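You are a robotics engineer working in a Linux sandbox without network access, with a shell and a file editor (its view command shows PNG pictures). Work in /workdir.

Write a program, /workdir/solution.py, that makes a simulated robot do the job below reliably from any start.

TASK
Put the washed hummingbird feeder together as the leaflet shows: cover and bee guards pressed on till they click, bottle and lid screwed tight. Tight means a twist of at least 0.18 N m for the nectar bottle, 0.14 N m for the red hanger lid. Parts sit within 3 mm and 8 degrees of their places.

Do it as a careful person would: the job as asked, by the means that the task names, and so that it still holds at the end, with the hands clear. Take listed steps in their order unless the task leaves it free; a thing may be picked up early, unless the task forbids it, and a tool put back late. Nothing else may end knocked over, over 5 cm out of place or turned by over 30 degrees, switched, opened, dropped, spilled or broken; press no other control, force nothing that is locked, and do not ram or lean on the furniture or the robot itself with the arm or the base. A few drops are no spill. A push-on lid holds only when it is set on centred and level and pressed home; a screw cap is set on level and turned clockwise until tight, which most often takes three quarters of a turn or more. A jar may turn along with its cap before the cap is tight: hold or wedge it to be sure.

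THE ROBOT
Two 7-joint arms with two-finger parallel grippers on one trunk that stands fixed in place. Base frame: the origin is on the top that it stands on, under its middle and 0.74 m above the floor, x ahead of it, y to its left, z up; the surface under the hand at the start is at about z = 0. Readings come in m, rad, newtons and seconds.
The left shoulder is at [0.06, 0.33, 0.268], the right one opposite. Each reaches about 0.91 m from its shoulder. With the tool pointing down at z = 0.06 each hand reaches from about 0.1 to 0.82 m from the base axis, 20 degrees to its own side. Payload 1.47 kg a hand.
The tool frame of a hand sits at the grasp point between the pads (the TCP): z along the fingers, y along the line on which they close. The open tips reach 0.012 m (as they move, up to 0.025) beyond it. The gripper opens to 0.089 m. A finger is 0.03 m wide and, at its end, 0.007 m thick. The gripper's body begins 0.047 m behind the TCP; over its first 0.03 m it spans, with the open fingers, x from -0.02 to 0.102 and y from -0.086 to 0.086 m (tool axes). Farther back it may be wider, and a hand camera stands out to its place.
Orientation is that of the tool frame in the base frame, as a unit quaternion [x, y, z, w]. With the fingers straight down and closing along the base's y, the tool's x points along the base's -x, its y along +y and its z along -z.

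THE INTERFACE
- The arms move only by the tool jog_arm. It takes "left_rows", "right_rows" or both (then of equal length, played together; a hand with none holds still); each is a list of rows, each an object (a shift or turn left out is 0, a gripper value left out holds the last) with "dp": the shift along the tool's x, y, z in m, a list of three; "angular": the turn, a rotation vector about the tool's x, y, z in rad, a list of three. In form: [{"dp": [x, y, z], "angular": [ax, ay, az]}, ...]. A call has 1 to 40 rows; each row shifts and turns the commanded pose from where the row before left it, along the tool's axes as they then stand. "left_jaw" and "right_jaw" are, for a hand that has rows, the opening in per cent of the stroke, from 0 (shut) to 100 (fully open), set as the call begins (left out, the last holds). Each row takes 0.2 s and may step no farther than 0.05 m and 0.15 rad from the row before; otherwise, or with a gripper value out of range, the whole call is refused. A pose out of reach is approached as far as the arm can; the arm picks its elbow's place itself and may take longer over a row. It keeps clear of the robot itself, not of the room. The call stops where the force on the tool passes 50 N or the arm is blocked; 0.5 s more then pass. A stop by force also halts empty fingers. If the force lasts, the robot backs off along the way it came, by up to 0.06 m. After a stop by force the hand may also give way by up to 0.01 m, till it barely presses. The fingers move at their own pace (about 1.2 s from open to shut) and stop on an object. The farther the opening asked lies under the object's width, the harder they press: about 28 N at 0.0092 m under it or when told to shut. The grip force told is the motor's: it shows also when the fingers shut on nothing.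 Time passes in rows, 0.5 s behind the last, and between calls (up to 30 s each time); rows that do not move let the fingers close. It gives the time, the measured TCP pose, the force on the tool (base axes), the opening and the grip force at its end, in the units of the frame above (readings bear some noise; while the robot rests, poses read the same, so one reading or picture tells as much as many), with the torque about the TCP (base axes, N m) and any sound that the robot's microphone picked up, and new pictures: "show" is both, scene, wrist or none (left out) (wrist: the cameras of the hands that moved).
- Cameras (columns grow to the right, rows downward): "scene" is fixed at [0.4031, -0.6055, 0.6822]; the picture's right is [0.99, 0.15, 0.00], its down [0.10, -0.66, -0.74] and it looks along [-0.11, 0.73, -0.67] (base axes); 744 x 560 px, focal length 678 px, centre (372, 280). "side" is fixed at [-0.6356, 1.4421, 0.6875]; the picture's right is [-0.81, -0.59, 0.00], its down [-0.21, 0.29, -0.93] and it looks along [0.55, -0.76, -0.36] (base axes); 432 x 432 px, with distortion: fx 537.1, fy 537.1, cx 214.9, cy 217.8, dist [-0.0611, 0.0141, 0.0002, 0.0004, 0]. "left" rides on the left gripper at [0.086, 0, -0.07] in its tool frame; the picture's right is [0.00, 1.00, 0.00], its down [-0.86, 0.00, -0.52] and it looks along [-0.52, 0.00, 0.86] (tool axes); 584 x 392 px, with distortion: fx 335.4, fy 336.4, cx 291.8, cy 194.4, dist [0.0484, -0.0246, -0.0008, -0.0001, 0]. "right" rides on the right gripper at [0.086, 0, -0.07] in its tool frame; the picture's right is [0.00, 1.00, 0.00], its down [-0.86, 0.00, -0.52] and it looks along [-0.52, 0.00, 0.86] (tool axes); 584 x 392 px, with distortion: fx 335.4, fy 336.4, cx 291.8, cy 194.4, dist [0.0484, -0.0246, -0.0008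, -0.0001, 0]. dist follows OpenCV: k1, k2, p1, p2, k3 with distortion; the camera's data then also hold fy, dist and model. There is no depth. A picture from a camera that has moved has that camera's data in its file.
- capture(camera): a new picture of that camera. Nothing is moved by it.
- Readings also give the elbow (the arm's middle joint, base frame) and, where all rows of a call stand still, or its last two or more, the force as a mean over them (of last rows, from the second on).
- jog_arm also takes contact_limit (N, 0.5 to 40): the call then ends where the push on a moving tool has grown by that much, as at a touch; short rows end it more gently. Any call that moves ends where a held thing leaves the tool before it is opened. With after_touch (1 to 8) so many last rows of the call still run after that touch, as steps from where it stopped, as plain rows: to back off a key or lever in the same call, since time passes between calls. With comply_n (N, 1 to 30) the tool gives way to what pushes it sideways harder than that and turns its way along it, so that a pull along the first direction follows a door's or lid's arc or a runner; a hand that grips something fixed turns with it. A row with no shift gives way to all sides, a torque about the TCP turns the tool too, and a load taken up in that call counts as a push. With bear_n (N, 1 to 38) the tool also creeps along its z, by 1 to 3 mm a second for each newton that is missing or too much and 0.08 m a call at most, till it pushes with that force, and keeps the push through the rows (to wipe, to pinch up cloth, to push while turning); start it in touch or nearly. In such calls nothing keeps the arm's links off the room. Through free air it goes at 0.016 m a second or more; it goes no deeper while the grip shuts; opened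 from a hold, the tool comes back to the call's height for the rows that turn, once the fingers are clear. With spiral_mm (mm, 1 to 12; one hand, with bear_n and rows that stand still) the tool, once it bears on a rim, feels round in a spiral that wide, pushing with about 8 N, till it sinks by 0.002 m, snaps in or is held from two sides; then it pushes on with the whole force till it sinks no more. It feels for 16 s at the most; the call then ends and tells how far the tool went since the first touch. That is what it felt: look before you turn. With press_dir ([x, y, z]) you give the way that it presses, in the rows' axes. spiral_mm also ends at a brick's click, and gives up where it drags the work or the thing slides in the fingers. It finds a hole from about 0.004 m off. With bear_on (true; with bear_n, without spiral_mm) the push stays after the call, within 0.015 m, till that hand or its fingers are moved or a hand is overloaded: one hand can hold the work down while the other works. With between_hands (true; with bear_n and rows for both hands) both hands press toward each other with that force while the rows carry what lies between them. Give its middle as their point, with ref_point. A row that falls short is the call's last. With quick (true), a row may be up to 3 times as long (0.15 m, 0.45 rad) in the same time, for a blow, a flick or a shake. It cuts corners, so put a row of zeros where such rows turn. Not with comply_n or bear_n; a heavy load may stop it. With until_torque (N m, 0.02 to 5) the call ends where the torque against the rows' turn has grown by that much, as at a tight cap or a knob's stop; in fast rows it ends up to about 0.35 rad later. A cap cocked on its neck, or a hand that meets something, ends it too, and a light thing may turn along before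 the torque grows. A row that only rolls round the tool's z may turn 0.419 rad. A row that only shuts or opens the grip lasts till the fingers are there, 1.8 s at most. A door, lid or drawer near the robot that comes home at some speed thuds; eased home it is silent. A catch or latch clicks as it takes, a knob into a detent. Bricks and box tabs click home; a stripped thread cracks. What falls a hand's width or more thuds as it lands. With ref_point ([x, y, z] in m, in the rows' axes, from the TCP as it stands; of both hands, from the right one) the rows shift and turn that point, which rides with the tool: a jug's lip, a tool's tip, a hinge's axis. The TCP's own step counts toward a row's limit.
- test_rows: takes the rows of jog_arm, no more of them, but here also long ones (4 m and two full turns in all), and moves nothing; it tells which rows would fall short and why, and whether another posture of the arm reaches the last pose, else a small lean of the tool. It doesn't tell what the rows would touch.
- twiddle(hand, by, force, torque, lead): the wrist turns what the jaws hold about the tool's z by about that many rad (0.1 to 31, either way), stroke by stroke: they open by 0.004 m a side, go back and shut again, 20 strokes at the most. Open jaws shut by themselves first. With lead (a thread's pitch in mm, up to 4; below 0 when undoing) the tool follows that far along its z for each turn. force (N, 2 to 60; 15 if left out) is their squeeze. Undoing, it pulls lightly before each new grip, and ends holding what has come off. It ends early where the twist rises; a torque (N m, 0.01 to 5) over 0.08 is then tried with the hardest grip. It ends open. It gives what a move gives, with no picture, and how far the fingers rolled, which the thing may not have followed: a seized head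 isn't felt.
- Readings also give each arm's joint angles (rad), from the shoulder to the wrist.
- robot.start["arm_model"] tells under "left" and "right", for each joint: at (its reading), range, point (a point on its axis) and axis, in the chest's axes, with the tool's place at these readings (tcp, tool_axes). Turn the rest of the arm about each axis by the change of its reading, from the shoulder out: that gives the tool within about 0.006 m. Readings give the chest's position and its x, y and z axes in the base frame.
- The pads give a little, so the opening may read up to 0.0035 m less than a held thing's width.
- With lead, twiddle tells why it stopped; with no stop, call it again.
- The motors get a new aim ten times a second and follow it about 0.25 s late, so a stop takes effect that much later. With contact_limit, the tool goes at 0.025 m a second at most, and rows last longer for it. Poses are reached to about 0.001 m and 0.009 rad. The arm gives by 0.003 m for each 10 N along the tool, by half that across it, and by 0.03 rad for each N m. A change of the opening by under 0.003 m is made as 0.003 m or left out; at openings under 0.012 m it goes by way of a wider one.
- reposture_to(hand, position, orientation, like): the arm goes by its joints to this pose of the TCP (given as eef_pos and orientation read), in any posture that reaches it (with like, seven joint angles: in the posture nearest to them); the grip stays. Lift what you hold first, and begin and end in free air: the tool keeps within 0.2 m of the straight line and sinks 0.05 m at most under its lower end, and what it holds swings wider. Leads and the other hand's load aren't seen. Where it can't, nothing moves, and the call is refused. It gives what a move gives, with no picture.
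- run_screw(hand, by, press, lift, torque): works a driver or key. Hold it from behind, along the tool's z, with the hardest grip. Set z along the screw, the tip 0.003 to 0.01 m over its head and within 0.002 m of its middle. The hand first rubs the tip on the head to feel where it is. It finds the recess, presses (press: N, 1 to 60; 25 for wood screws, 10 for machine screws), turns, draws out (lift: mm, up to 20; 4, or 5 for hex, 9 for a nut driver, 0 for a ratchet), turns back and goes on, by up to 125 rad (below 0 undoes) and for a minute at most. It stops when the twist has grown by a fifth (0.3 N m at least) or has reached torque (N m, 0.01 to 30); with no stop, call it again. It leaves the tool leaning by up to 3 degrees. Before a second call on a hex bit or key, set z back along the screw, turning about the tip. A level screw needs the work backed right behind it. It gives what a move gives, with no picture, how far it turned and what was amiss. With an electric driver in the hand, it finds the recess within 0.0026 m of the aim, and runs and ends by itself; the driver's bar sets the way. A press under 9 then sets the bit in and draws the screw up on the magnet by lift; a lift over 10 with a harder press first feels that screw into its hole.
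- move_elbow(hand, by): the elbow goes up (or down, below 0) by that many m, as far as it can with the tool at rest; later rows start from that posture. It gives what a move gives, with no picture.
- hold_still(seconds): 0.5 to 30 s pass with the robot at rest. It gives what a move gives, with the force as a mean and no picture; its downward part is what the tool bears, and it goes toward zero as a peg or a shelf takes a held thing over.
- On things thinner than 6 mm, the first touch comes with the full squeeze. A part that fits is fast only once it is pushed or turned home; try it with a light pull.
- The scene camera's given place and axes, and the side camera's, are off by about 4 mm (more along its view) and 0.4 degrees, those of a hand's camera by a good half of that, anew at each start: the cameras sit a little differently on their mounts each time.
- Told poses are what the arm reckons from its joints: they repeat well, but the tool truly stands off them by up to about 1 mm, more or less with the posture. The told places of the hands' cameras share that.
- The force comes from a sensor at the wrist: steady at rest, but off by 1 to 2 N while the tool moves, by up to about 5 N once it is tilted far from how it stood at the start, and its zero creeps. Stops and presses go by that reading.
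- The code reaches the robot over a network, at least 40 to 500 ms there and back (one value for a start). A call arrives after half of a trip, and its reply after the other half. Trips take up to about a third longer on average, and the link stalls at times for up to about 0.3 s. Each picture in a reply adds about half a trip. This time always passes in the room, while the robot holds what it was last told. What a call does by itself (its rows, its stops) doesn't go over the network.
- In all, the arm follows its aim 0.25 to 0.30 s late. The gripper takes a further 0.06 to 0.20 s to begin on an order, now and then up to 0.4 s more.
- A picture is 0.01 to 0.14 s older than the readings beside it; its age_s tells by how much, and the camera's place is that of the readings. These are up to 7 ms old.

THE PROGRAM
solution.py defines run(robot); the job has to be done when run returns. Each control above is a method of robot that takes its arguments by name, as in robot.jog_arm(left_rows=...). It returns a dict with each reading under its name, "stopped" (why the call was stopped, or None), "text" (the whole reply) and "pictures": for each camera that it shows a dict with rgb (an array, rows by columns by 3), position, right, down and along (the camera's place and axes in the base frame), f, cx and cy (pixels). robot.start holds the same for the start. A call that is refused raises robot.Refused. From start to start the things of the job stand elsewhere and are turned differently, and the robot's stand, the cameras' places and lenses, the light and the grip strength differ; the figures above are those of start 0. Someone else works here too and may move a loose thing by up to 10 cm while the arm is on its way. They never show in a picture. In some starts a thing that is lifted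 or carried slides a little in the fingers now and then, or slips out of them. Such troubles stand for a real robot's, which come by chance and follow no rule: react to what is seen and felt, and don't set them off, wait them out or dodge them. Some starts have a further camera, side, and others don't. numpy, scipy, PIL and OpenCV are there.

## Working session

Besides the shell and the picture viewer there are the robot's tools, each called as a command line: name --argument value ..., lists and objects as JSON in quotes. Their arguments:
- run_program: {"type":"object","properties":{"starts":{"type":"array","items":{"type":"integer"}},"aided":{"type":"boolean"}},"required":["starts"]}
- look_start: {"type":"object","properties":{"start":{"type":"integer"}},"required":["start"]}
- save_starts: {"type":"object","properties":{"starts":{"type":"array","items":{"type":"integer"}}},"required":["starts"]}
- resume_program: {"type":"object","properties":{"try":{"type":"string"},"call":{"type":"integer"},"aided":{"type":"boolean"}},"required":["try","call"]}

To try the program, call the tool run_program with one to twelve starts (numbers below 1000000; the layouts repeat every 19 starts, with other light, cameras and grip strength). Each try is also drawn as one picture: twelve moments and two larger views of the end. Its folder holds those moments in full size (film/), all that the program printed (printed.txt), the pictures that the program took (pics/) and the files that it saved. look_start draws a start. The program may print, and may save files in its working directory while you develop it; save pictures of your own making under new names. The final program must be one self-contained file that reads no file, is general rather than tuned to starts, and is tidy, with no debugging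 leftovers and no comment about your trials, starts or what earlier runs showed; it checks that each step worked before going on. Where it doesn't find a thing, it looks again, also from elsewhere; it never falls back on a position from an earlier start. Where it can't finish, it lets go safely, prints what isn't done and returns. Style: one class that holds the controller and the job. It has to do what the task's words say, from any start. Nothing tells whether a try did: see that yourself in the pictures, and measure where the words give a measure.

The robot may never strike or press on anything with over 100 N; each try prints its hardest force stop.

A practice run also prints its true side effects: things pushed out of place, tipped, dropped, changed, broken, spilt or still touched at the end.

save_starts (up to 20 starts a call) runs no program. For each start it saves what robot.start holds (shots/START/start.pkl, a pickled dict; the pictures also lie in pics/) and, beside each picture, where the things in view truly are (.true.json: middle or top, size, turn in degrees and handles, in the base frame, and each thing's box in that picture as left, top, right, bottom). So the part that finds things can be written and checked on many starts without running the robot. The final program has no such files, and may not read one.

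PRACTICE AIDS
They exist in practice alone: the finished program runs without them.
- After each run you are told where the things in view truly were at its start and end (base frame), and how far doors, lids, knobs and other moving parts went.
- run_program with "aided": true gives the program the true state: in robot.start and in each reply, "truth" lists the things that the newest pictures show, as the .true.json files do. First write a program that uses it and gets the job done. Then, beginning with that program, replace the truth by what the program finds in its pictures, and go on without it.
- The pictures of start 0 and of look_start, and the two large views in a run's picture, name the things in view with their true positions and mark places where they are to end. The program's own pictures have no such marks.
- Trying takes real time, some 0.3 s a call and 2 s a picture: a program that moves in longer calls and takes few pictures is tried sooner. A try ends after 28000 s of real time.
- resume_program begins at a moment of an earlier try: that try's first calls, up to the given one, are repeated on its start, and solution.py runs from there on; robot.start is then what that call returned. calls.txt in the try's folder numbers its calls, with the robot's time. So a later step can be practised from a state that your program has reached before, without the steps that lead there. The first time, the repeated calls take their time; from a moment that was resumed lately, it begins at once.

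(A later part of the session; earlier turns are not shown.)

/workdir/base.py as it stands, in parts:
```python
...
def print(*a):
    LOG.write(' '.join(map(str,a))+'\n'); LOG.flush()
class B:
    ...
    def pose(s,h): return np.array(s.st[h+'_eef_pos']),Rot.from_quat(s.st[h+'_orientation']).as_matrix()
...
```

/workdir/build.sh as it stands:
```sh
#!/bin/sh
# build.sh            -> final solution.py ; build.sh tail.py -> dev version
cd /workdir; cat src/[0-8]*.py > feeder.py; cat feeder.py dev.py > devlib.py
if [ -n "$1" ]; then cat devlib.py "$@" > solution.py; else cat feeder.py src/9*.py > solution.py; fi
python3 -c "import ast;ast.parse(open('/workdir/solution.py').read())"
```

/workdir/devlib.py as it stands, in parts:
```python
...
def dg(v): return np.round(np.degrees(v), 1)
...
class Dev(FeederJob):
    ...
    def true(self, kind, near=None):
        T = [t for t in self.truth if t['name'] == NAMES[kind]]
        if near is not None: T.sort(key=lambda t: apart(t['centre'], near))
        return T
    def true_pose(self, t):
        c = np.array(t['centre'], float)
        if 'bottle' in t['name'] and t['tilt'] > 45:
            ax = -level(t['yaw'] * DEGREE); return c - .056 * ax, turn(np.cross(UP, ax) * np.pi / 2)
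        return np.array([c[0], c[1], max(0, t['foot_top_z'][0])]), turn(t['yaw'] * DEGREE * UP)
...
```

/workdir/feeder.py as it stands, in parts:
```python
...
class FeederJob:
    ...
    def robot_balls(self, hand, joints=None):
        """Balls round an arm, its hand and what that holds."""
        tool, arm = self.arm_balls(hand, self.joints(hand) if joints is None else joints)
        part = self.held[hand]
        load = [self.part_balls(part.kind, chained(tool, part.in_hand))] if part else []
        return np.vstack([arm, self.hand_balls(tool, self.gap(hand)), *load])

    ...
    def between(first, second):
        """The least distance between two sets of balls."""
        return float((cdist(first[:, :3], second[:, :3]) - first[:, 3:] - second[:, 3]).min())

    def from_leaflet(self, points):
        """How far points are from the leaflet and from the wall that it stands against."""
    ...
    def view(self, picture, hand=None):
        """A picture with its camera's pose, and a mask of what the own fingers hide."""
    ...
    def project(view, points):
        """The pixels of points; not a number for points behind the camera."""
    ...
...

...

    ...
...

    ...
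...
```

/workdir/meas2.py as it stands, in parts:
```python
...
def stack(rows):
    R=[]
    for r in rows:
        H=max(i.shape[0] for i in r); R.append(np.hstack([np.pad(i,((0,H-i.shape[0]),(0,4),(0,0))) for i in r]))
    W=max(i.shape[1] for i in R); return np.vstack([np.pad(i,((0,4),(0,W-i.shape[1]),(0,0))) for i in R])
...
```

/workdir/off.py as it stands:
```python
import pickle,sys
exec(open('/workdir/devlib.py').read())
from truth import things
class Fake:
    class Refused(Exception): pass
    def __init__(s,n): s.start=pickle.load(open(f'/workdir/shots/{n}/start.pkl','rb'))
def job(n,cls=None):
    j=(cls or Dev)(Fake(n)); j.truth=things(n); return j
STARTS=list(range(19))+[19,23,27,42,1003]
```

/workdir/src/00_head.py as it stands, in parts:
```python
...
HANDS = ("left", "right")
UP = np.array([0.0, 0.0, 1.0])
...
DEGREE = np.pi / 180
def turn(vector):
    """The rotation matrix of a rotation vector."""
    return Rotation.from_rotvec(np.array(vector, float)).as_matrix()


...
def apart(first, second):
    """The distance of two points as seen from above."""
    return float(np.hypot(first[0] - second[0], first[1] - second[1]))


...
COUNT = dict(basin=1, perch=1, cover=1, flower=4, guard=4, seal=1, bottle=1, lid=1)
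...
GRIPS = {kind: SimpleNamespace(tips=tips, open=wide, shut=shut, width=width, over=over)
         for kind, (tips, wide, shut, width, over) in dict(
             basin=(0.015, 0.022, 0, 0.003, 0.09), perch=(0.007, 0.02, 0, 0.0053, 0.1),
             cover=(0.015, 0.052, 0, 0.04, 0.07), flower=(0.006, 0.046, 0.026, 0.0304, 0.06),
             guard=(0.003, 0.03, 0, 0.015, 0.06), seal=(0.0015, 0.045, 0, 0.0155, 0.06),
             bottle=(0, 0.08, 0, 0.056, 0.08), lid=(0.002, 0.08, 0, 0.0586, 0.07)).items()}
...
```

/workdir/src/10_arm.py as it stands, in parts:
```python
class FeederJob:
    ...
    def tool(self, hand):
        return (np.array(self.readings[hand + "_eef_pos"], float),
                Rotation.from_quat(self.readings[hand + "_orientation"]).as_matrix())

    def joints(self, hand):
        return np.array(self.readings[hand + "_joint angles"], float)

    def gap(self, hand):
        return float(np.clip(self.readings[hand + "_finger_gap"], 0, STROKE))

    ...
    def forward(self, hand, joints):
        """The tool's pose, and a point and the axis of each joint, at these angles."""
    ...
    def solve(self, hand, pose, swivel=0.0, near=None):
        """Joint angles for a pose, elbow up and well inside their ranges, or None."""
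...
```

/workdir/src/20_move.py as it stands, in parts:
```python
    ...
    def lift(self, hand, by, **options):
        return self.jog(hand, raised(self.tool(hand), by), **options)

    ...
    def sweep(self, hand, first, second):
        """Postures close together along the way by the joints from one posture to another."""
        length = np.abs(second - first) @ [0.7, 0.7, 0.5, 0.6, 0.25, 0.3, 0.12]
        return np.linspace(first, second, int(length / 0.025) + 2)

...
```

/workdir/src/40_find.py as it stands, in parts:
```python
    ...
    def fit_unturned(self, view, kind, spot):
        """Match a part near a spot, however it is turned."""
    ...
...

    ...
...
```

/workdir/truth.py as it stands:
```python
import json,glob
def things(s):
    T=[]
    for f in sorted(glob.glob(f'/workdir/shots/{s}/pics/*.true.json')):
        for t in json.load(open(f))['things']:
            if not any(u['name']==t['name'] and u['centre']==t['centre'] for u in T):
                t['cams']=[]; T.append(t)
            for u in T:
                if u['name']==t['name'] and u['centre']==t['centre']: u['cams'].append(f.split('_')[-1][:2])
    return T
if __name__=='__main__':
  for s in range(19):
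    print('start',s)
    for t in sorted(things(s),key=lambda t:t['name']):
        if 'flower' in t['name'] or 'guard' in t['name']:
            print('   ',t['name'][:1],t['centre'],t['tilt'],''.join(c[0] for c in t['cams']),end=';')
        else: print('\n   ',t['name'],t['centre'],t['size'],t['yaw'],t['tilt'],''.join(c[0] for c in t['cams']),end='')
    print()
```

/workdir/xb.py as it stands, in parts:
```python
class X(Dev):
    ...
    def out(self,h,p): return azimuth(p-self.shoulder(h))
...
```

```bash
        rough = sorted((self.fit(view, kind, pose, within) for pose in poses), key=lambda found: -found.quality)
        return max(rough[:1] + [self.fit(view, kind, found.pose, within) for found in rough[:3]],
                   key=lambda found: found.quality)

    @staticmethod
    def credible(kind, found):
        if kind == "flower":
            return found.seen > 0.55 and found.quality > 0.7 and found.contrast > 35
        return found.seen > 0.5 and found.quality > 0.45 and found.contrast > 5

    def loose(self, kind):
        return [part for part in self.parts if part.kind == kind and not part.fitted]

    def fitted(self, kind):
        return [part for part in self.parts if part.kind == kind and part.fitted]

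    def anchor(self):
        """The part by which the feeder is known: its uppermost large one."""
        return next((parts[0] for parts in map(self.fitted, ("cover", "perch", "basin")) if parts), None)

    def feeder(self):
        """The feeder's pose: the middle of its underside, with x toward a port."""
        anchor = self.anchor()
        return anchor.pose[0] * [1, 1, 0], anchor.pose[1]

    def relocate(self, part, pose):
        """Note where a part is; the feeder moves as one."""
        motion = chained(pose, inverse(part.pose))
        for other in self.parts:
            if other is part or (part.fitted and other.fitted):
                other.pose = chained(motion, other.pose)

    def forget(self, part):
        self.missed[part.kind] = middle(self.carried(part), part.kind)
        self.parts.remove(part)
        self.held = {hand: None if load is part else load for hand, load in self.held.items()}

    def notice(self, view):
        """Bring the list of parts up to date with a picture."""
        self.screen(view)
        anchor, sighted = self.anchor(), []
        for kind, spot, _ in self.blobs(view):
            is_feeder = anchor is not None and kind == anchor.kind
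            others = sighted + ([] if is_feeder else [part for part in self.parts if part.fitted])
            if any(apart(spot, middle(part.pose, part.kind)) < 0.8 * BULK[part.kind][0][0] + 0.005 for part in others):
                continue
            if is_feeder:
                spot += (view.camera[0] - spot) * anchor.pose[0][2] / view.camera[0][2]
            elif len(self.fitted(kind)) + sum(part.kind == kind for part in filter(None, self.held.values())) >= COUNT[kind]:
                continue
            found = self.fit_unturned(view, kind, spot)
            if self.credible(kind, found):
                sighted.append(self.enter(view, kind, found, anchor if is_feeder else None))
        for part in list(self.parts):
            if part not in sighted and part not in self.held.values() and not part.fitted:
                found = self.fit(view, part.kind, part.pose, part.blur + self.blur(view, part.pose))
                if found.seen > 0.9 and found.quality < 0.3 and self.blur(view, part.pose) < 1.5 * part.blur + 0.006:
                    self.forget(part)
        return sighted

    @staticmethod
    def blur(view, pose):
        """How far off a place may be that this picture tells."""
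        return 0.012 * np.linalg.norm(pose[0] - view.camera[0]) + (0 if view.hand else 0.005)

    def enter(self, view, kind, found, part=None):
        """Enter a sighting in the list, as a known part's or a new one's."""
        blur, spot = self.blur(view, found.pose), middle(found.pose, kind)
        part = part or next((part for part in self.loose(kind) if part not in self.held.values() and apart(
            middle(part.pose, kind), spot) < 1.2 * BULK[kind][0][0] + part.blur + blur), None)
        if part is None:
            part = SimpleNamespace(number=next(self.numbers), kind=kind, pose=found.pose, fitted=False,
                                   blur=blur, trust=0.0, in_hand=None)
            self.parts.append(part)
        if blur <= 1.3 * part.blur or apart(middle(part.pose, kind), spot) > blur + part.blur:
            self.relocate(part, (found.pose[0], found.pose[1] if kind in ("flower", "bottle") else part.pose[1]))
            part.blur = blur
        part.trust = max(part.trust, found.quality - 10 * blur)
        return part

    def peer(self, spot, turned=0.0):
        """A picture of a spot from a hand high over it, or None if no hand can take one."""
        options = []
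        for hand, tilt, aside, distance in product(HANDS, (30, 15, 45, 0, 60), (0, 0.7, -0.7, 1.5, -1.5), (0.45, 0.33)):
            rotation = heading(azimuth(spot - self.shoulder(hand)) + aside + turned, tilt * DEGREE)
            position = spot - distance * (rotation @ MOUNT[1])[:, 2] - rotation @ MOUNT[0]
            cost = abs(tilt - 30) / 100 + abs(aside) / 5 - distance + 2 * bool(self.held[hand])
            options.append((cost + apart(spot, self.shoulder(hand)), hand, [(position, rotation)]))
        plan = self.choose(options, STROKE, margin=0.04)
        if plan is None:
            return None
        self.travel(plan.hand, plan.postures)
        return self.open_look(plan.hand)

    def open_look(self, hand, pose=None):
        """Take a picture, with an empty hand wide open; its fingers then show how the camera sits."""
        if self.held[hand]:
            return self.look(hand, pose)
        if self.gap(hand) < STROKE - 0.003:
            self.jog(hand, gap=STROKE)
        view = self.look(hand, pose)
        self.adjust_mount(view)
        return view

    def adjust_mount(self, view):
        mount, quality = self.calibrate(view)
        known = self.calibrations[view.hand]
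        known.append((quality, *mount[0], *turn_between(MOUNT[1], mount[1])))
        best = np.median([entry[1:] for entry in known if entry[0] > max(known)[0] - 0.12], axis=0)
        self.mounts[view.hand] = best[:3], turn(best[3:]) @ MOUNT[1]
        view.camera = chained(view.tool, self.mounts[view.hand])

    def scene(self):
        return self.view(self.call("capture", camera="scene")["pictures"]["scene"])

    def search(self, done, near):
        """Look over the table, outward from a spot and twice over, till something is done."""
        for turned in (0.0, 1.2):
            spots = grid(np.arange(0, 0.95, 0.07), np.arange(-0.84, 0.85, 0.07), (0.01,))
            reach = cdist(spots[:, :2], [self.shoulder(hand)[:2] for hand in HANDS]).min(axis=1)
            spots = spots[(reach > 0.08) & (reach < 0.9) & (self.from_leaflet(spots) > 0.01)]
            while len(spots) and not done():
                first = spots[np.argmin(np.linalg.norm(spots - near, axis=1))]
                distances = np.linalg.norm(spots - first, axis=1)
                view = self.peer(spots[distances < 0.18].mean(axis=0), turned)
                unseen = distances > 0.08
                if view is not None:
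                    self.refine_leaflet(view)
                    self.notice(view)
                    unseen &= ~self.shows(view, self.project(view, spots[:, None] + rings((30, 0), points=4))).all(axis=1)
                    if not done():
                        self.notice(self.scene())
                spots = spots[unseen]
        return done()

    def survey(self):
        """Find the leaflet, then the parts."""
        pictures = self.readings["pictures"]
        views = [self.view(pictures[name], name if name in HANDS else None)
                 for name in ("side", "scene", *HANDS) if name in pictures]
        for view in views[-2:]:
            self.adjust_mount(view)
        views = [self.screen(view) for view in views]
        pose, votes = self.find_leaflet(views)
        for hand in HANDS * 3:
            if votes > 9.5:
                break
            position, rotation = self.tool(hand)
            roll = turn([0, 0, -1.3 * np.sign(self.joints(hand)[6] * self.forward(hand, self.joints(hand))[2][6] @ rotation[:, 2])])
            views.append(self.screen(self.look(hand, (np.r_[position[:2], 0.38], rotation @ roll))))
            pose, votes = self.find_leaflet(views)
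        self.leaflet = pose
        for view in views:
            self.refine_leaflet(view)
        for view in views["side" in pictures:]:
            self.notice(view)
        self.search(lambda: all(sum(part.trust > 0.5 for part in self.loose(kind)) >= number
                                for kind, number in COUNT.items()),
                    np.mean([part.pose[0] for part in self.parts] or [self.leaflet[0]], axis=0))
'''
open('/workdir/src/40_find.py','w').write(s)
s=open('/workdir/src/00_head.py').read()
s=s.replace('''def middle(part):
    return placed(part.pose, [0, 0, 0.065 if part.kind == "bottle" else 0.005])''','''def middle(pose, kind):
    return placed(pose, [0, 0, 0.065 if kind == "bottle" else 0.005])''')
open('/workdir/src/00_head.py','w').write(s)
E
cat > src/50_hold.py <<'E'
    # ------------------------------------------------------ taking and putting

    def holder(self, part):
        return next((hand for hand in HANDS if self.held[hand] is part), None)

    def carried(self, part):
        """Where a part is now, be it in a hand or not."""
        hand = self.holder(part)
        return chained(self.tool(hand), part.in_hand) if hand else part.pose

    def builders(self, spot):
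        """The hands that can do all the work on a feeder at this spot."""
        def able(hand):
            out = azimuth(spot - self.shoulder(hand))
            return 0.28 < apart(spot, self.shoulder(hand)) < 0.635 and all(
                self.postures(hand, [(spot + aside * level(out) + height * UP, heading(out))])
                for aside, height in ((-0.045, 0.06), (0.045, 0.14), (0, 0.26)))

        return [hand for hand in HANDS if able(hand)]

    @staticmethod
    def grasps(kind, pose, direct):
        """Tool poses that grip a part, each with a cost. Direct ones serve to fit it
        to the feeder; the others lean over, to fetch it from an awkward place."""
        grip, own = GRIPS[kind], azimuth(pose[1][:, 0])
        if kind == "bottle":
            neck = azimuth(-pose[1][:, 2])
            ways = [(0, 45, 0), (0, 38, 0), (0, 52, 0)] if direct else product((0, np.pi), (0, 20, 40, -20), (0, 15, -15))
            for about, tilt, roll in ways:
                rotation = turn(roll * DEGREE * level(neck)) @ heading(neck + about, tilt * DEGREE)
                position = placed(pose, [0, 0, 0.08 if direct else 0.068]) - 0.008 * rotation[:, 2]
                yield (abs(tilt - 45 * direct) + 2 * abs(roll)) / 50, (position, rotation)
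            return
        first, step = dict(cover=(own + np.pi / 4, 90), flower=(own + np.pi / 2, 36)).get(kind, (0, 15))
        aside = dict(perch=0.0577, basin=0.0545).get(kind, 0)
        for yaw, tilt, side in product(first + np.arange(0, 360, step) * DEGREE,
                                       (0,) if direct else (0, 12, 22, 33, 45, 55), (1, -1) if aside else (1,)):
            rotation, tips = heading(yaw, tilt * DEGREE), [0, 0, tip_depth(grip.width + 0.006 * (kind == "seal"))]
            spot = pose[0] + side * aside * rotation[:, 1] + grip.tips * UP
            if tilt:
                tips[0] = -0.015
                spot -= 0.0024 / np.tan(2 * tilt * DEGREE) * level(yaw)
                spot[2] -= (grip.tips - 0.0012) * (kind in ("flower", "guard", "seal", "lid"))
            yield tilt / 50, (spot - rotation @ tips, rotation)

    def plan_grasp(self, part, hands, direct):
        grip = GRIPS[part.kind]
        options = [(cost + abs(apart(tool[0], self.shoulder(hand)) - 0.45) + 0.5 * apart(tool[0], self.tool(hand)[0]),
                    hand, [raised(tool, grip.over), raised(tool, 0.02), tool])
                   for cost, tool in self.grasps(part.kind, part.pose, direct) for hand in hands]
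        return self.choose(options, grip.open, [part])

    def measure(self, view, part):
        """Measure a loose part in a near picture; tell how far it was off."""
        before = part.pose
        if part not in self.notice(view) and part not in self.parts:
            raise Setback(f"the {part.kind} is no longer where it was")
        found = self.fit(view, part.kind, part.pose, 0.003)
        if found.quality < 0.35:
            self.forget(part)
            raise Setback(f"the {part.kind} does not show where it was")
        part.pose, part.blur = found.pose, self.blur(view, found.pose)
        if part.kind == "cover":
            marks = self.port_marks(view, part.pose)
            part.pose = marks.pose if marks else part.pose
        return apart(before[0], part.pose[0])

    def approach(self, part, hands, direct):
        """Bring a hand over a part, till a look shows that it is well placed to grip it."""
        plan = self.plan_grasp(part, hands, direct)
        for _ in range(6):
            if plan is None:
                return None
            hand = plan.hand
            self.travel(hand, plan.postures)
            self.measure(self.open_look(hand, plan.poses[0]), part)
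            plan = self.plan_grasp(part, [hand], direct) or self.plan_grasp(part, hands, direct)
            if plan and plan.hand == hand and apart(plan.poses[0][0], self.tool(hand)[0]) < 0.015 and np.linalg.norm(
                    turn_between(plan.poses[0][1], self.tool(hand)[1])) < 0.4:
                return plan
        raise Setback(f"the hand does not get lined up with the {part.kind}")

    def pick(self, part, hands, direct):
        """Take a loose part and lift it; tell whether any of these hands has a grip on it."""
        plan = self.approach(part, hands, direct)
        if plan is None:
            return False
        hand, grip, hold = plan.hand, GRIPS[part.kind], chained(inverse(part.pose), plan.poses[-1])
        self.jog(hand, plan.poses[0], gap=grip.open)
        view = self.look(hand, raised(plan.poses[-1], BULK[part.kind][-1][2] + 0.012 if part.kind != "bottle" else 0.055), step=0.015)
        found = self.fit(view, part.kind, part.pose, 0.003)
        if found.quality < 0.3 or apart(found.pose[0], part.pose[0]) > 0.004:
            raise Setback(f"the {part.kind} has moved")
        part.pose = found.pose
        tool = chained(part.pose, hold)
        self.align(hand, raised(tool, self.tool(hand)[0][2] - tool[0][2] - 0.008))
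        if self.jog(hand, tool, step=0.004, still=2, contact_limit=6) and self.tool(hand)[0][2] > tool[0][2] + 0.002:
            raise Setback(f"the fingers met something on their way to the {part.kind}")
        self.jog(hand, gap=grip.shut)
        view = self.look(hand)
        if abs(self.gap(hand) - grip.width) > min(0.003, 0.5 * grip.width):
            raise Setback(f"the fingers did not get hold of the {part.kind}")
        part.in_hand = chained(inverse(view.tool), part.pose)
        if part.kind not in ("perch", "basin"):
            part.in_hand[0][1] = 0
        found = self.fit(view, part.kind, chained(view.tool, part.in_hand), 0.002)
        if found.quality > 0.5 and part.kind != "seal":
            part.in_hand = chained(inverse(view.tool), found.pose)
        self.held[hand] = part
        self.check_hold(self.look(hand, raised(tool, grip.over), step=0.012), part)
        return True

    def check_hold(self, view, part):
        """See how a part now sits in the fingers."""
        if part.kind in ("perch", "basin", "bottle"):
            found = self.fit(view, part.kind, chained(view.tool, part.in_hand), 0.004, [0.003] * 3 + [0.05] * 3)
            if found.quality > 0.45:
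                part.in_hand = chained(inverse(view.tool), found.pose)

    def release(self, hand, gap, rise):
        """Open the fingers, rise, and look at what they have left."""
        part, self.held[hand] = self.held[hand], None
        if part:
            part.pose = chained(self.tool(hand), part.in_hand)
        self.jog(hand, gap=gap)
        self.lift(hand, rise, step=0.015)
        return self.open_look(hand)

    def free_spots(self, part, radius):
        """Spots on the table, among the things on it, that have this much room round them."""
        spots = grid(np.arange(0.1, 0.8, 0.02), np.arange(-0.6, 0.6, 0.02), (0.004,))
        known = [other.pose[0] for other in self.parts] + [self.shoulder(hand) for hand in HANDS] + [self.leaflet[0]]
        spots = spots[Delaunay(np.array(known)[:, :2]).find_simplex(spots[:, :2]) >= 0]
        stand = (cdist(spots[:, :2], self.stand[self.stand[:, 2] < 0.15, :2]) - 0.064).min(axis=1)
        room = np.minimum(self.from_parts(spots, [part]), np.minimum(self.from_leaflet(spots), stand) - 0.04)
        if part.kind != "basin":
            room = np.minimum(room, np.linalg.norm(spots - self.feeder()[0], axis=1) - 0.09)
        return spots[room > radius] * [1, 1, 0]

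    def put_down(self, part, spots, suits):
        """Set a held part down on the first of these spots that it can reach and that suits."""
        hand, grip, now = self.holder(part), GRIPS[part.kind], self.carried(part)
        for spot in spots:
            options = []
            for yaw in np.arange(0, 360, 30) * DEGREE:
                pose = lying(spot, yaw) if part.kind == "bottle" else (spot, turn(yaw * UP))
                if part.kind == "bottle":
                    rolled = turn((yaw - azimuth(-now[1][:, 2])) * UP) @ now[1]
                    pose = pose[0], turn(np.cross(rolled[:, 2], pose[1][:, 2])) @ rolled
                tool = chained(pose, inverse(part.in_hand))
                if suits(pose):
                    options.append((0, hand, [raised(tool, grip.over), tool]))
            plan = self.choose(options, grip.open, margin=0.008)
            if plan:
                break
        else:
            raise Setback(f"there is no free spot for the {part.kind}")
        self.travel(hand, plan.postures)
        self.check_hold(self.look(hand, plan.poses[0]), part)
        self.jog(hand, raised(plan.poses[-1], 0.02), step=0.015)
        self.lower(hand, 0.024, 3)
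        self.release(hand, grip.open, grip.over)
        spot = middle(part.pose, part.kind) * [1, 1, 0]
        part.pose = lying(spot, azimuth(-part.pose[1][:, 2])) if part.kind == "bottle" else (
            spot, turn(azimuth(part.pose[1][:, 0]) * UP))

    def set_aside(self, part):
        """Put a held part where a hand that works on the feeder can take it well."""
        hands, here = self.builders(self.feeder()[0]), middle(self.carried(part), part.kind)
        spots = self.free_spots(part, (0.06 if part.kind == "bottle" else BULK[part.kind][0][0]) + 0.03)
        costs = [apart(spot, here) + 3 * min(max(abs(apart(spot, self.shoulder(hand)) - 0.46), 0.13) for hand in hands)
                 for spot in spots]

        def suits(pose):
            return part.kind != "bottle" or self.plan_grasp(
                SimpleNamespace(**{**vars(part), "pose": pose}), hands, True)

        self.put_down(part, spots[np.argsort(costs)][:80], suits)

    def find(self, kind):
        """The likeliest loose part of a kind; it is looked for if none is known."""
        if not self.search(lambda: bool(self.loose(kind)), self.missed.get(kind, self.leaflet[0])):
            raise Setback(f"no {kind} is to be seen")
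        site = self.feeder()[0] if self.anchor() else self.leaflet[0]
        return max(self.loose(kind), key=lambda part: min(part.trust, 0.6) - 0.1 * apart(part.pose[0], site))

    def fetch(self, kind):
        """Take a part of this kind so that it can be fitted, by way of a better place if need be."""
        part, hands = self.find(kind), self.builders(self.feeder()[0])
        if not self.pick(part, hands, True):
            if not self.pick(part, HANDS, False):
                raise Setback(f"the {kind} is out of reach")
            self.set_aside(part)
            if not self.pick(part, hands, True):
                raise Setback(f"there is no room to grip the {kind}")
        return part
E
cat > src/60_steps.py <<'E'
    # ----------------------------------------------------------- the assembly

    def spokes(self, view, pose):
        """The perch's pose, turned so that x runs along a spoke."""
        angles = np.arange(-45, 45, 1.0) * DEGREE
        spokes = rings((66, 4), (70, 4), (74, 4), points=4)
        pixels = self.project(view, np.array([placed(pose, spokes @ turn(angle * UP).T) for angle in angles]))
        shown = self.shows(view, pixels)
        green = self.sample(view.rgb @ np.float32(GREEN), pixels)
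        score = ((green - np.median(green[shown])) * shown).sum(axis=1)
        return pose[0], pose[1] @ turn(angles[np.argmax(np.convolve(score, [1, 2, 2, 2, 1], "same"))] * UP)

    def measure_feeder(self, view):
        """Measure the feeder in a near picture; tell how far it was off, or None if it does not show."""
        anchor = self.anchor()
        before = anchor.pose
        self.notice(view)
        if anchor.kind == "cover":
            found = self.fit(view, "cover", anchor.pose, 0.004)
        else:
            found = self.fit(view, "rim", self.feeder(), 0.004)
            found.pose = raised(found.pose, anchor.pose[0][2])
        if found.quality < 0.35 or found.seen < 0.15:
            return None
        self.relocate(anchor, found.pose)
        anchor.blur = self.blur(view, found.pose)
        if anchor.kind == "cover":
            tops = PORTS + [0.007 * UP * self.taken("guard", port) for port in range(4)]
            marks = self.port_marks(view, anchor.pose, tops)
            if marks and apart(marks.pose[0], anchor.pose[0]) < 0.001 + 0.001 * (len(marks.marks) > 2):
                self.relocate(anchor, marks.pose)
        return apart(before[0], anchor.pose[0])

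    def find_feeder(self):
        """Look for the feeder, which is not where it was."""
        anchor = self.anchor()
        anchor.trust = 0.0
        if not self.search(lambda: anchor.trust > 0.3, anchor.pose[0]):
            raise Setback("the feeder is not to be seen")

    def seat(self, port=None):
        """The middle of the feeder, or of one of its ports, on the table's level."""
        return placed(self.feeder(), [0, 0, 0] if port is None else PORTS[port] * [1, 1, 0])

    def taken(self, kind, port):
        return any(apart(part.pose[0], self.seat(port)) < 0.01 for part in self.fitted(kind))

    def settings(self, part, port):
        """Tool poses that hold a part upright at the mouth of its seat, with room for the fingers."""
        spot, own = self.seat(port) + SEATS[part.kind].entry * UP, azimuth(self.feeder()[1][:, 0])
        across = azimuth(inverse(part.in_hand)[1][:, 1]) - np.pi / 2
        if port is not None:
            yaws = own + port * np.pi / 2 - across + np.array([0, np.pi])
        elif part.kind in ("cover", "seal"):
            yaws = own + (np.pi / 4 - across) * (part.kind == "seal") + np.arange(4) * np.pi / 2
        else:
            yaws = np.arange(0, 360, 15) * DEGREE
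        return [chained((spot, turn(yaw * UP)), inverse(part.in_hand)) for yaw in yaws]

    def bring(self, part, port=None):
        """Carry a held part to its seat on the feeder and line it up just above."""
        hand, seat = self.holder(part), SEATS[part.kind]
        feeder, over = [other for other in self.parts if other.fitted], 0.06 if part.kind == "cover" else 0.035
        for attempt in range(6):
            options = [(0, hand, [raised(tool, over), tool, raised(tool, max(seat.rest - seat.entry, -0.02))])
                       for tool in self.settings(part, port)]
            plan = self.choose(options, GRIPS[part.kind].open, feeder)
            if plan is None:
                raise Setback(f"the {hand} hand cannot bring the {part.kind} to its place")
            tool = self.tool(hand)
            if attempt and shown and np.linalg.norm(plan.poses[0][0] - tool[0]) < 0.006 and np.linalg.norm(
                    turn_between(plan.poses[0][1], tool[1])) < 0.15:
                return self.align(hand, raised(plan.poses[1], 0.003))
            self.travel(hand, plan.postures)
            view = self.look(hand, plan.poses[0])
            self.check_hold(view, part)
            shown = self.measure_feeder(view) is not None
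            if not shown:
                self.find_feeder()
        raise Setback(f"the {part.kind} does not get lined up with its place")

    def height(self, part):
        return self.carried(part)[0][2]

    def sink(self, part, depth, tolerance):
        """Lower a held part to a height; if it catches above that, let it feel its way in."""
        hand = self.holder(part)
        self.lower(hand, self.height(part) - depth + 0.003, 2.5)
        for options in (dict(bear_n=4), dict(bear_n=8, spiral_mm=3)):
            if self.height(part) < depth + tolerance:
                return
            self.jog(hand, still=6, press_dir=(-UP @ self.tool(hand)[1]).tolist(), **options)
        if self.height(part) > depth + tolerance:
            raise Setback(f"the {part.kind} does not go into its place")

    def press(self, hand, forces):
        """Press down harder and harder till something clicks."""
        self.sounds = ""
        for force in forces:
            self.jog(hand, still=8, bear_n=force)
            if "snap" in self.sounds or "click" in self.sounds:
                return True
        return False

    def attach(self, part, port=None):
        """Note that a part has become one of the feeder."""
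        pose = self.feeder()[1] if part.kind != "cover" else turn(azimuth(part.pose[1][:, 0]) * UP)
        part.pose, part.fitted = (self.seat(port) + SEATS[part.kind].home * UP, pose), True

    def site_basin(self):
        """See that the basin stands where the feeder can be built, and move it if not."""
        def suits(spot):
            return self.from_parts(spot[None] + 0.004 * UP, [basin])[0] > 0.1 and self.builders(spot)

        basin = self.find("basin")
        if not suits(basin.pose[0]):
            if not self.pick(basin, HANDS, True) and not self.pick(basin, HANDS, False):
                raise Setback("the basin is out of reach")
            spots = np.r_[self.free_spots(basin, 0.115), self.free_spots(basin, 0.095)]
            costs = [apart(spot, self.carried(basin)[0]) - 10 * min(room, 0.115)
                     + sum(max(abs(apart(spot, self.shoulder(hand)) - 0.47), 0.12) for hand in HANDS)
                     for spot, room in zip(spots, self.from_parts(spots))]
            self.put_down(basin, (spot for spot in spots[np.argsort(costs)] if self.builders(spot)), lambda pose: True)
        basin.fitted = True

    def fit_perch(self):
        part = self.fetch("perch")
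        hand = self.holder(part)
        self.bring(part)
        self.sink(part, 0.0195, 0.004)
        view = self.release(hand, 0.014, 0.1)
        self.measure_feeder(view)
        found = self.fit(view, "perch", raised(self.feeder(), SEATS["perch"].rest), 0.005, [0.005] * 3 + [0.1, 0.1, 0])
        if found.quality < 0.4 or found.pose[1][2, 2] < np.cos(4 * DEGREE):
            raise Setback("the perch does not lie on the basin's flange")
        self.attach(part)
        self.relocate(part, self.spokes(view, part.pose))

    def fit_cover(self):
        part = self.fetch("cover")
        hand = self.holder(part)
        self.bring(part)
        self.sink(part, SEATS["cover"].rest, 0.003)
        if not self.press(hand, (30, 38)):
            raise Setback("the cover did not click")
        view = self.release(hand, GRIPS["cover"].open, 0.07)
        self.attach(part)
        self.measure_feeder(view)

    def free_port(self, kind):
        return next(port for port in range(4) if not self.taken(kind, port))

    def fit_flower(self):
        part = self.fetch("flower")
        hand, port = self.holder(part), self.free_port("flower")
        self.bring(part, port)
        self.sink(part, SEATS["flower"].rest, 0.004)
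        view = self.release(hand, 0.04, 0.07)
        self.attach(part, port)
        self.measure_feeder(view)

    def fit_guard(self):
        part = self.fetch("guard")
        hand, port = self.holder(part), self.free_port("guard")
        self.bring(part, port)
        self.sink(part, SEATS["guard"].rest, 0.002)
        if not self.press(hand, (14, 19, 25)):
            raise Setback("the bee guard did not click")
        view = self.release(hand, 0.024, 0.06)
        self.attach(part, port)
        self.measure_feeder(view)

    def fit_seal(self):
        part = self.fetch("seal")
        hand = self.holder(part)
        self.bring(part)
        self.lower(hand, self.height(part) - 0.044, 2.5)
        view = self.release(hand, 0.036, 0.07)
        self.attach(part)
        self.measure_feeder(view)

    def set_bottle(self):
        part = self.fetch("bottle")
        hand = self.holder(part)
        self.bring(part)
        self.sink(part, SEATS["bottle"].rest, 0.002)
        self.lower(hand, 0.003, 6)
        self.held[hand] = None
        self.attach(part)
        self.jog(hand, gap=0.08)
        position, rotation = self.tool(hand)
        self.jog(hand, (position - 0.06 * rotation[:, 2] + 0.01 * UP, rotation))
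        self.lift(hand, 0.06)

    def over_feeder(self, heights):
        """Bring an open hand upright over the feeder's middle, turned back as far as it can screw."""
        spot, feeder = self.seat(), [part for part in self.parts if part.fitted]
        plans = []
        for hand in self.builders(spot):
            out = azimuth(spot - self.shoulder(hand))
            yaws = out + np.arange(2.2, -2.3, -0.2)
            free = [self.room(self.hand_balls((spot + heights[-1] * UP, heading(yaw)), 0.08), feeder) > 0.01 for yaw in yaws]
            plan = self.choose([(0, hand, [(spot + height * UP, heading(yaws[0])) for height in heights])], 0.08, feeder)
            if plan and all(free):
                plans.append((apart(self.tool(hand)[0], spot), plan))
        if not plans:
            raise Setback("no hand has room to turn over the feeder")
        return min(plans, key=lambda entry: entry[0])[1]

    def roll(self, hand, angle, step, **options):
        """Turn a tool about its own axis, clockwise as it looks; tell why it stopped, or None."""
        number = int(abs(angle) / step) + 1
        rows = [dict(angular=[0, 0, angle / number])] * number
        return self.call("jog_arm", **{hand + "_rows": rows}, **options)["stopped"]

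    def screw_in(self, hand, kind):
        """Turn what the hand holds, stroke by stroke, till it meets its seat."""
        start, turned = self.tool(hand)[0][2], 0.0
        for _ in range(8):
            before = self.joints(hand)[6]
            stopped = self.roll(hand, 4.4, 0.148, bear_n=8, until_torque=0.07)
            stroke = abs(self.joints(hand)[6] - before)
            turned += stroke
            position = self.tool(hand)[0]
            if stopped and start - position[2] > 0.004:
                return
            self.jog(hand, gap=0.075)
            self.roll(hand, -stroke, 0.4)
            self.jog(hand, (position, heading(azimuth(self.tool(hand)[1][:, 0]))), still=1)
            self.jog(hand, gap=0)
        raise Setback(f"the {kind} does not screw in")

    def tighten(self, hand, force, torques):
        """Turn on, pressing the feeder to the table so that it stays, till the twist is reached."""
        for torque in torques:
            self.jog(hand, still=8, bear_n=force, bear_on=True)
            stopped = self.roll(hand, 0.5, 0.02, bear_n=force, until_torque=torque)
            self.jog(hand, still=5)

    def screw_bottle(self):
        plan = self.over_feeder((0.23, 0.14))
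        hand = plan.hand
        self.travel(hand, plan.postures)
        if self.measure_feeder(self.open_look(hand, plan.poses[0])) is None:
            self.find_feeder()
            raise Setback("the feeder has moved")
        self.align(hand, (self.seat() + 0.17 * UP, plan.poses[0][1]))
        self.lower(hand, self.tool(hand)[0][2] - 0.14, 5)
        self.jog(hand, gap=0)
        self.screw_in(hand, "bottle")
        self.jog(hand, gap=0.066)
        self.jog(hand, (self.tool(hand)[0], plan.poses[0][1] @ turn([0, 0, 2.0])))
        self.lower(hand, self.tool(hand)[0][2] - 0.1, 3)
        self.jog(hand, gap=0)
        self.tighten(hand, 30, (0.3, 0.35))
        self.measure_feeder(self.release(hand, 0.075, 0.115))

    def set_lid(self):
        part = self.fetch("lid")
        hand = self.holder(part)
        self.bring(part)
        self.sink(part, SEATS["lid"].rest, 0.002)
        self.held[hand] = None
        self.attach(part)
        position, rotation = self.tool(hand)
        self.jog(hand, gap=0.075)
        out = azimuth(position - self.shoulder(hand))
        self.roll(hand, wrapped(azimuth(rotation[:, 0]) - out) - 2.2, 0.4)
        self.jog(hand, (position, heading(out + 2.2)), still=1)
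        self.jog(hand, gap=0)
        self.screw_in(hand, "lid")
        self.tighten(hand, 16, (0.2, 0.26))
        self.measure_feeder(self.release(hand, 0.08, 0.08))

    # ------------------------------------------------------------------ the job

    def recover(self):
        """After a setback: rise clear of the work, and put down what a hand still holds."""
        for hand in HANDS:
            part = self.held[hand]
            if not part and self.gap(hand) < 0.07:
                self.jog(hand, gap=self.gap(hand) + 0.012)
            if self.passage(hand, self.joints(hand)) < 0.03:
                self.lift(hand, 0.06, step=0.015)
            if part:
                self.set_aside(part)

    def run(self):
        steps = [("finding the parts", self.survey), ("basin", self.site_basin), ("perch ring", self.fit_perch),
                 ("cover", self.fit_cover), *[("flower", self.fit_flower)] * 4, *[("bee guard", self.fit_guard)] * 4,
                 ("seal ring", self.fit_seal), ("bottle", self.set_bottle), ("screwing the bottle", self.screw_bottle),
                 ("lid", self.set_lid)]
        for index, (name, step) in enumerate(steps):
            for attempt in range(4):
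                try:
                    if attempt:
                        self.recover()
                    step()
                    break
                except (Setback, self.robot.Refused) as trouble:
                    self.report(f"{name}: {trouble}")
            else:
                self.report("Not done: " + ", ".join(name for name, _ in steps[index:]))
                return
        self.report("The feeder is put together.")

    def report(self, text):
        print(text)


E
cat > src/90_run.py <<'E'
def run(robot):
    FeederJob(robot).run()
E
sed -i 's/^from scipy.spatial.distance/from scipy.spatial import Delaunay\nfrom scipy.spatial.distance/' src/00_head.py
./build.sh xb.py; cat > t_plan.py <<'E'
exec(open('/workdir/off.py').read())
for n in STARTS:
    j=job(n); t0=time.time(); j.search=lambda *a:True; j.survey()
    out=[]
    for k in COUNT:
        for p in j.loose(k):
            mid=middle(p.pose,k); e=apart(j.true(k,mid)[0]['centre'],mid)
            if e>.02: out.append(f'{k}!{mm(mid[:2])} t{p.trust:.2f} e{e*1e3:.0f}')
        m=COUNT[k]-sum(p.trust>.5 for p in j.loose(k))
        if m>0: out.append(f'{k}-{m}')
    print(n,f'{time.time()-t0:.1f}s',out, [round(c[0][0],2) for c in j.calibrations.values()])
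E
python3 t_plan.py
```

```text
0 5.3s ['perch-1', 'cover-1', 'seal![269.  511.7] t0.26 e633', 'bottle![336.6 188.9] t0.28 e177'] [np.float64(0.97), np.float64(1.0)]
1 5.3s ['seal![313.8 440.6] t0.47 e553', 'seal![333.  551.2] t0.42 e665'] [np.float64(0.99), np.float64(1.0)]
2 4.7s ['perch-1', 'flower![ 284.7 -144.4] t0.69 e281'] [np.float64(1.0), np.float64(1.0)]
3 4.6s ['perch-1', 'guard-1'] [np.float64(1.0), np.float64(0.97)]
4 4.8s ['perch-1', 'flower-1'] [np.float64(1.0), np.float64(0.99)]
5 5.2s [] [np.float64(0.99), np.float64(1.0)]
6 5.0s [] [np.float64(1.0), np.float64(1.0)]
7 5.5s ['basin![216.3  87.5] t0.42 e197', 'basin-1', 'perch-1', 'flower![205.1 144.3] t0.56 e229', 'flower![167.5  28.3] t0.59 e256', 'guard![ 250.  1023.8] t0.25 e1200', 'seal![255.7 196.3] t0.33 e742'] [np.float64(0.99), np.float64(0.99)]
8 4.6s [] [np.float64(1.0), np.float64(1.0)]
9 5.3s ['perch-1'] [np.float64(0.99), np.float64(1.0)]
10 4.8s ['perch-1'] [np.float64(1.0), np.float64(1.0)]
11 5.1s ['seal![273.4 -71.2] t0.50 e145'] [np.float64(0.99), np.float64(0.97)]
12 4.5s ['perch-1'] [np.float64(0.99), np.float64(1.0)]
13 4.6s ['perch-1'] [np.float64(1.0), np.float64(0.94)]
14 4.8s [] [np.float64(0.93), np.float64(1.0)]
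15 4.7s [] [np.float64(1.0), np.float64(0.97)]
16 4.8s ['basin-1', 'perch-1', 'flower![ 385.5 -122.6] t0.66 e336'] [np.float64(0.99), np.float64(1.0)]
17 4.3s ['basin-1', 'perch-1', 'cover-1'] [np.float64(0.92), np.float64(0.99)]
18 3.9s ['guard-1', 'seal-1'] [np.float64(0.99), np.float64(1.0)]
19 4.7s ['cover-1'] [np.float64(0.96), np.float64(1.0)]
23 4.4s ['flower-1'] [np.float64(1.0), np.float64(1.0)]
27 4.1s ['basin-1', 'perch-1'] [np.float64(1.0), np.float64(0.94)]
42 4.5s ['perch-1'] [np.float64(1.0), np.float64(0.99)]
1003 4.5s ['lid-1'] [np.float64(1.0), np.float64(0.96)]
```

```bash
cd /workdir && python3 - <<'E'
s=open('/workdir/src/40_find.py').read()
s=s.replace("sum(part.trust > 0.5 for part in self.loose(kind)) >= number","sum(part.trust > 0.5 and part.blur < 0.008 for part in self.loose(kind)) >= number")
open('/workdir/src/40_find.py','w').write(s)
E
cat > t_kin.py <<'E'
exec(open('/workdir/off.py').read())
AX={}
def bottle_yaw(n):
    j=job(n); best=None
    for c in('left','right','scene'):
        v=j.view(j.readings['pictures'][c],c if c in HANDS else None); m=j.fit_unturned(v,'bottle',np.array(j.true('bottle')[0]['centre']))
        if best is None or m.quality*m.seen>best.quality*best.seen: best=m
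    return best.pose
class K(FeederJob):
    def __init__(s,robot,n,shift=None):
        super().__init__(robot); s.n=n; s.out=[]; s.hops=0; s.worst=(1,''); s.where=''
    def setq(s,h,q):
        p,R=s.forward(h,q)[0]; s.readings[h+'_eef_pos']=p; s.readings[h+'_orientation']=Rotation.from_matrix(R).as_quat(); s.readings[h+'_joint angles']=q
    def note(s,h):
        b=s.robot_balls(h); o=s.between(b,s.robot_balls(HANDS[h=='left'])); w=(s.from_leaflet(b[:,:3])-b[:,3]).min(); st=s.between(b[3:],s.stand)
        for v,t in((o-.02,'other'),(w,'leaf'),(st,'stand')):
            if v<s.worst[0]: s.worst=(round(float(v),3),t,s.where)
    def swing(s,h,q):
        for a in s.sweep(h,s.joints(h),q): s.setq(h,a); s.note(h)
        s.hops+=1
    def jog(s,h,pose=None,gap=None,**o):
        if gap is not None: s.readings[h+'_finger_gap']=max(gap,s.width if gap<.027 and s.width and not(gap in(.02,.022,.014,.024)) else 0)
        if pose is not None:
            q=s.solve(h,pose,near=s.joints(h))
            if q is None: s.out.append(f'JOGFAIL({s.where})'); return
            s.setq(h,q); s.note(h)
    width=0
    def roll(s,h,a,step,**o):
        q=s.joints(h); q[6]+=a*np.sign(s.forward(h,q)[2][6]@s.tool(h)[1][:,2])
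        if abs(q[6])>3.0: s.out.append('J7!')
        s.swing(h,q); s.hops-=1
    def look(s,h,pose=None,**o): s.jog(h,pose); return SimpleNamespace(tool=s.tool(h))
    open_look=look
    def survey(s):
        d=job(s.n); T=[t for t in d.truth if t['name']=='leaflet'][0]; s.leaflet=(np.r_[T['centre'][:2],0],turn(T['yaw']*DEGREE*UP))
        for k in COUNT:
            for t in d.true(k): s.parts.append(SimpleNamespace(number=next(s.numbers),kind=k,pose=bottle_yaw(s.n) if k=='bottle' else d.true_pose(t),fitted=False,blur=0,trust=1,in_hand=None))
        if len(s.parts)!=14: s.out.append(f'only{len(s.parts)}')
        for spot in ((.3,.1,0),(.7,0,0),(.4,-.3,0),(.1,.2,0)):
            if s.from_leaflet(np.array([spot]))[0]>0 and s.peer(np.array(spot)) is None: s.out.append(f'nopeer{spot}')
    def search(s,done,near): return done()
    def measure(s,v,p): s.width=GRIPS[p.kind].width; s.where=p.kind
    def measure_feeder(s,v): return 0
    def fit(s,v,k,pose,*a): return SimpleNamespace(pose=pose,quality=1,seen=1)
    def spokes(s,v,pose): return pose
    def press(s,*a): return True
    def sink(s,part,depth,tol): s.lift(s.holder(part),depth-s.height(part))
    def screw_in(s,h,k): s.roll(h,4.4,0); s.roll(h,-4.4,0)
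    def tighten(s,*a): pass
    def pick(s,part,hands,direct):
        r=super().pick(part,hands,direct)
        if r:
            h=s.holder(part); t=dg(np.arccos(-s.tool(h)[1][2,2]))
            s.out.append(f"{part.kind[:2]}{h[0].upper()}"+('' if direct else f'[stage t{t:.0f}]'))
        return r
    def put_down(s,part,*a):
        p=s.carried(part)[0]; super().put_down(part,*a); s.out.append(f'(->{np.round(part.pose[0][:2],2)} d{apart(p,part.pose[0]):.2f})')
    def report(s,t): s.out.append('<'+t+'>')
for n in map(int,sys.argv[1:] or range(19)):
    t0=time.time(); k=K(Fake(n),n); k.run(); print(n,f'{time.time()-t0:.0f}s hops{k.hops}',k.worst,' '.join(k.out),flush=True)
E
./build.sh xb.py; (timeout 550 python3 t_kin.py 0 1 2 3 4 5 6 7 8 > /tmp/a.txt 2>&1 & timeout 550 python3 t_kin.py 9 10 11 12 13 14 15 16 17 18 > /tmp/b.txt 2>&1; wait); cat /tmp/a.txt /tmp/b.txt
```

```text
0 5s hops53 (0.005, 'other', 'guard') peL coL flL flL flL flL guL guR guR guR seR boR JOGFAIL(bottle) liR <The feeder is put together.>
1 6s hops65 (0.021, 'leaf', 'flower') baL (->[0.4  0.18] d0.03) peL coR flL flL flL flL guL guL guL guL seL boR liL <The feeder is put together.>
Traceback (most recent call last):
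  File "/workdir/t_kin.py", line 60, in <module>
    t0=time.time(); k=K(Fake(n),n); k.run(); print(n,f'{time.time()-t0:.0f}s hops{k.hops}',k.worst,' '.join(k.out),flush=True)
                                    ~~~~~^^
  File "<string>", line 1494, in run
  File "<string>", line 1379, in set_bottle
  File "<string>", line 1193, in fetch
  File "<string>", line 1178, in set_aside
  File "/workdir/t_kin.py", line 57, in put_down
    p=s.carried(part)[0]; super().put_down(part,*a); s.out.append(f'(->{np.round(part.pose[0][:2],2)} d{apart(p,part.pose[0]):.2f})')
                          ~~~~~~~~~~~~~~~~^^^^^^^^^
  File "<string>", line 1151, in put_down
  File "<string>", line 1175, in suits
  File "<string>", line 1051, in plan_grasp
  File "<string>", line 531, in choose
  File "<string>", line 531, in <genexpr>
  File "<string>", line 371, in room
  File "<string>", line 360, in from_parts
ValueError: The truth value of an array with more than one element is ambiguous. Use a.any() or a.all()
9 3s hops0 (-0.059, 'leaf', '') <finding the parts: the left arm finds no free way> only28 <finding the parts: the left arm finds no free way> only42 <finding the parts: the left arm finds no free way> only56 <finding the parts: the left arm finds no free way> <Not done: finding the parts, basin, perch ring, cover, flower, flower, flower, flower, bee guard, bee guard, bee guard, bee guard, seal ring, bottle, screwing the bottle, lid>
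Traceback (most recent call last):
  File "/workdir/t_kin.py", line 60, in <module>
    t0=time.time(); k=K(Fake(n),n); k.run(); print(n,f'{time.time()-t0:.0f}s hops{k.hops}',k.worst,' '.join(k.out),flush=True)
                                    ~~~~~^^
  File "<string>", line 1494, in run
  File "<string>", line 1379, in set_bottle
  File "<string>", line 1193, in fetch
  File "<string>", line 1178, in set_aside
  File "/workdir/t_kin.py", line 57, in put_down
    p=s.carried(part)[0]; super().put_down(part,*a); s.out.append(f'(->{np.round(part.pose[0][:2],2)} d{apart(p,part.pose[0]):.2f})')
                          ~~~~~~~~~~~~~~~~^^^^^^^^^
  File "<string>", line 1151, in put_down
  File "<string>", line 1175, in suits
  File "<string>", line 1051, in plan_grasp
  File "<string>", line 531, in choose
  File "<string>", line 531, in <genexpr>
  File "<string>", line 371, in room
  File "<string>", line 360, in from_parts
ValueError: The truth value of an array with more than one element is ambiguous. Use a.any() or a.all()
```

```bash
cd /workdir && wc -l src/* && python3 - <<'E'
exec(open('/workdir/off.py').read())
ims=[]
for n in (4,6,9,13,14,15,23,42):
    j=job(n); T=[t for t in j.truth if t['name']=='leaflet'][0]; j.leaflet=(np.r_[T['centre'][:2],0],turn(T['yaw']*DEGREE*UP))
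    h='left' if T['centre'][1]>0 else 'right'; b=j.robot_balls(h); d=j.from_leaflet(b[:,:3])-b[:,3]
    print(n,T['centre'],T['yaw'],np.round(d.min(),3),d.argmin(),np.round(b[d.argmin()],3),j.readings[h+'_elbow'])
    row=[]
    for c in('scene','side'):
        v=j.view(j.readings['pictures'][c]); X,Y=np.meshgrid(np.arange(-.1,1.1,.0025),np.arange(.7,.25,-.0025)); Y=Y*np.sign(T['centre'][1])
        im=cv2.remap(np.clip(v.rgb*1.3,0,255),np.nan_to_num(j.project(v,np.stack([X,Y,0*X],-1)),nan=-9).astype(np.float32),None,1).astype(np.uint8)[...,::-1].copy()
        for y in(.45,.5,.55,.6): cv2.line(im,(0,int((.7-y)/.0025)),(15,int((.7-y)/.0025)),(0,0,255)); cv2.line(im,(465,int((.7-y)/.0025)),(480,int((.7-y)/.0025)),(0,0,255));cv2.putText(im,str(y),(18,int((.7-y)/.0025)+4),0,.35,(0,0,255))
        cv2.putText(im,str(n),(200,15),0,.6,(255,0,255),2); row.append(im)
    ims.append(np.hstack(row))
cv2.imwrite('pics/out.png',np.vstack([np.hstack(ims[i:i+2]) for i in range(0,8,2)]))
E
```

```text
  206 src/00_head.py
   94 src/10_arm.py
   81 src/15_room.py
  158 src/20_move.py
  211 src/30_see.py
  250 src/40_find.py
  196 src/50_hold.py
  310 src/60_steps.py
    2 src/90_run.py
 1508 total
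4 [0.508, 0.378, 0.133] -2.0 -0.027 4 [0.025 0.447 0.547 0.062] [0.002, 0.3901, 0.554]
6 [0.505, 0.374, 0.133] 0.0 -0.028 4 [0.045 0.436 0.552 0.062] [0.021, 0.379, 0.559]
9 [0.474, 0.35, 0.133] 0.0 -0.067 4 [0.04  0.451 0.546 0.062] [0.0049, 0.401, 0.552]
13 [0.519, 0.335, 0.133] -4.0 -0.053 4 [0.087 0.437 0.551 0.062] [0.0479, 0.39, 0.5591]
14 [0.424, 0.363, 0.133] 1.0 -0.042 4 [0.05  0.443 0.55  0.062] [0.014, 0.3919, 0.555]
15 [0.654, -0.366, 0.133] 175.0 -0.035 4 [ 0.023 -0.454  0.543  0.062] [-0.0099, -0.4021, 0.5481]
23 [0.508, 0.378, 0.133] -2.0 -0.004 4 [0.06  0.424 0.557 0.062] [0.0351, 0.3671, 0.5619]
42 [0.508, 0.378, 0.133] -2.0 -0.038 4 [0.021 0.457 0.541 0.062] [-0.012, 0.405, 0.5469]
```

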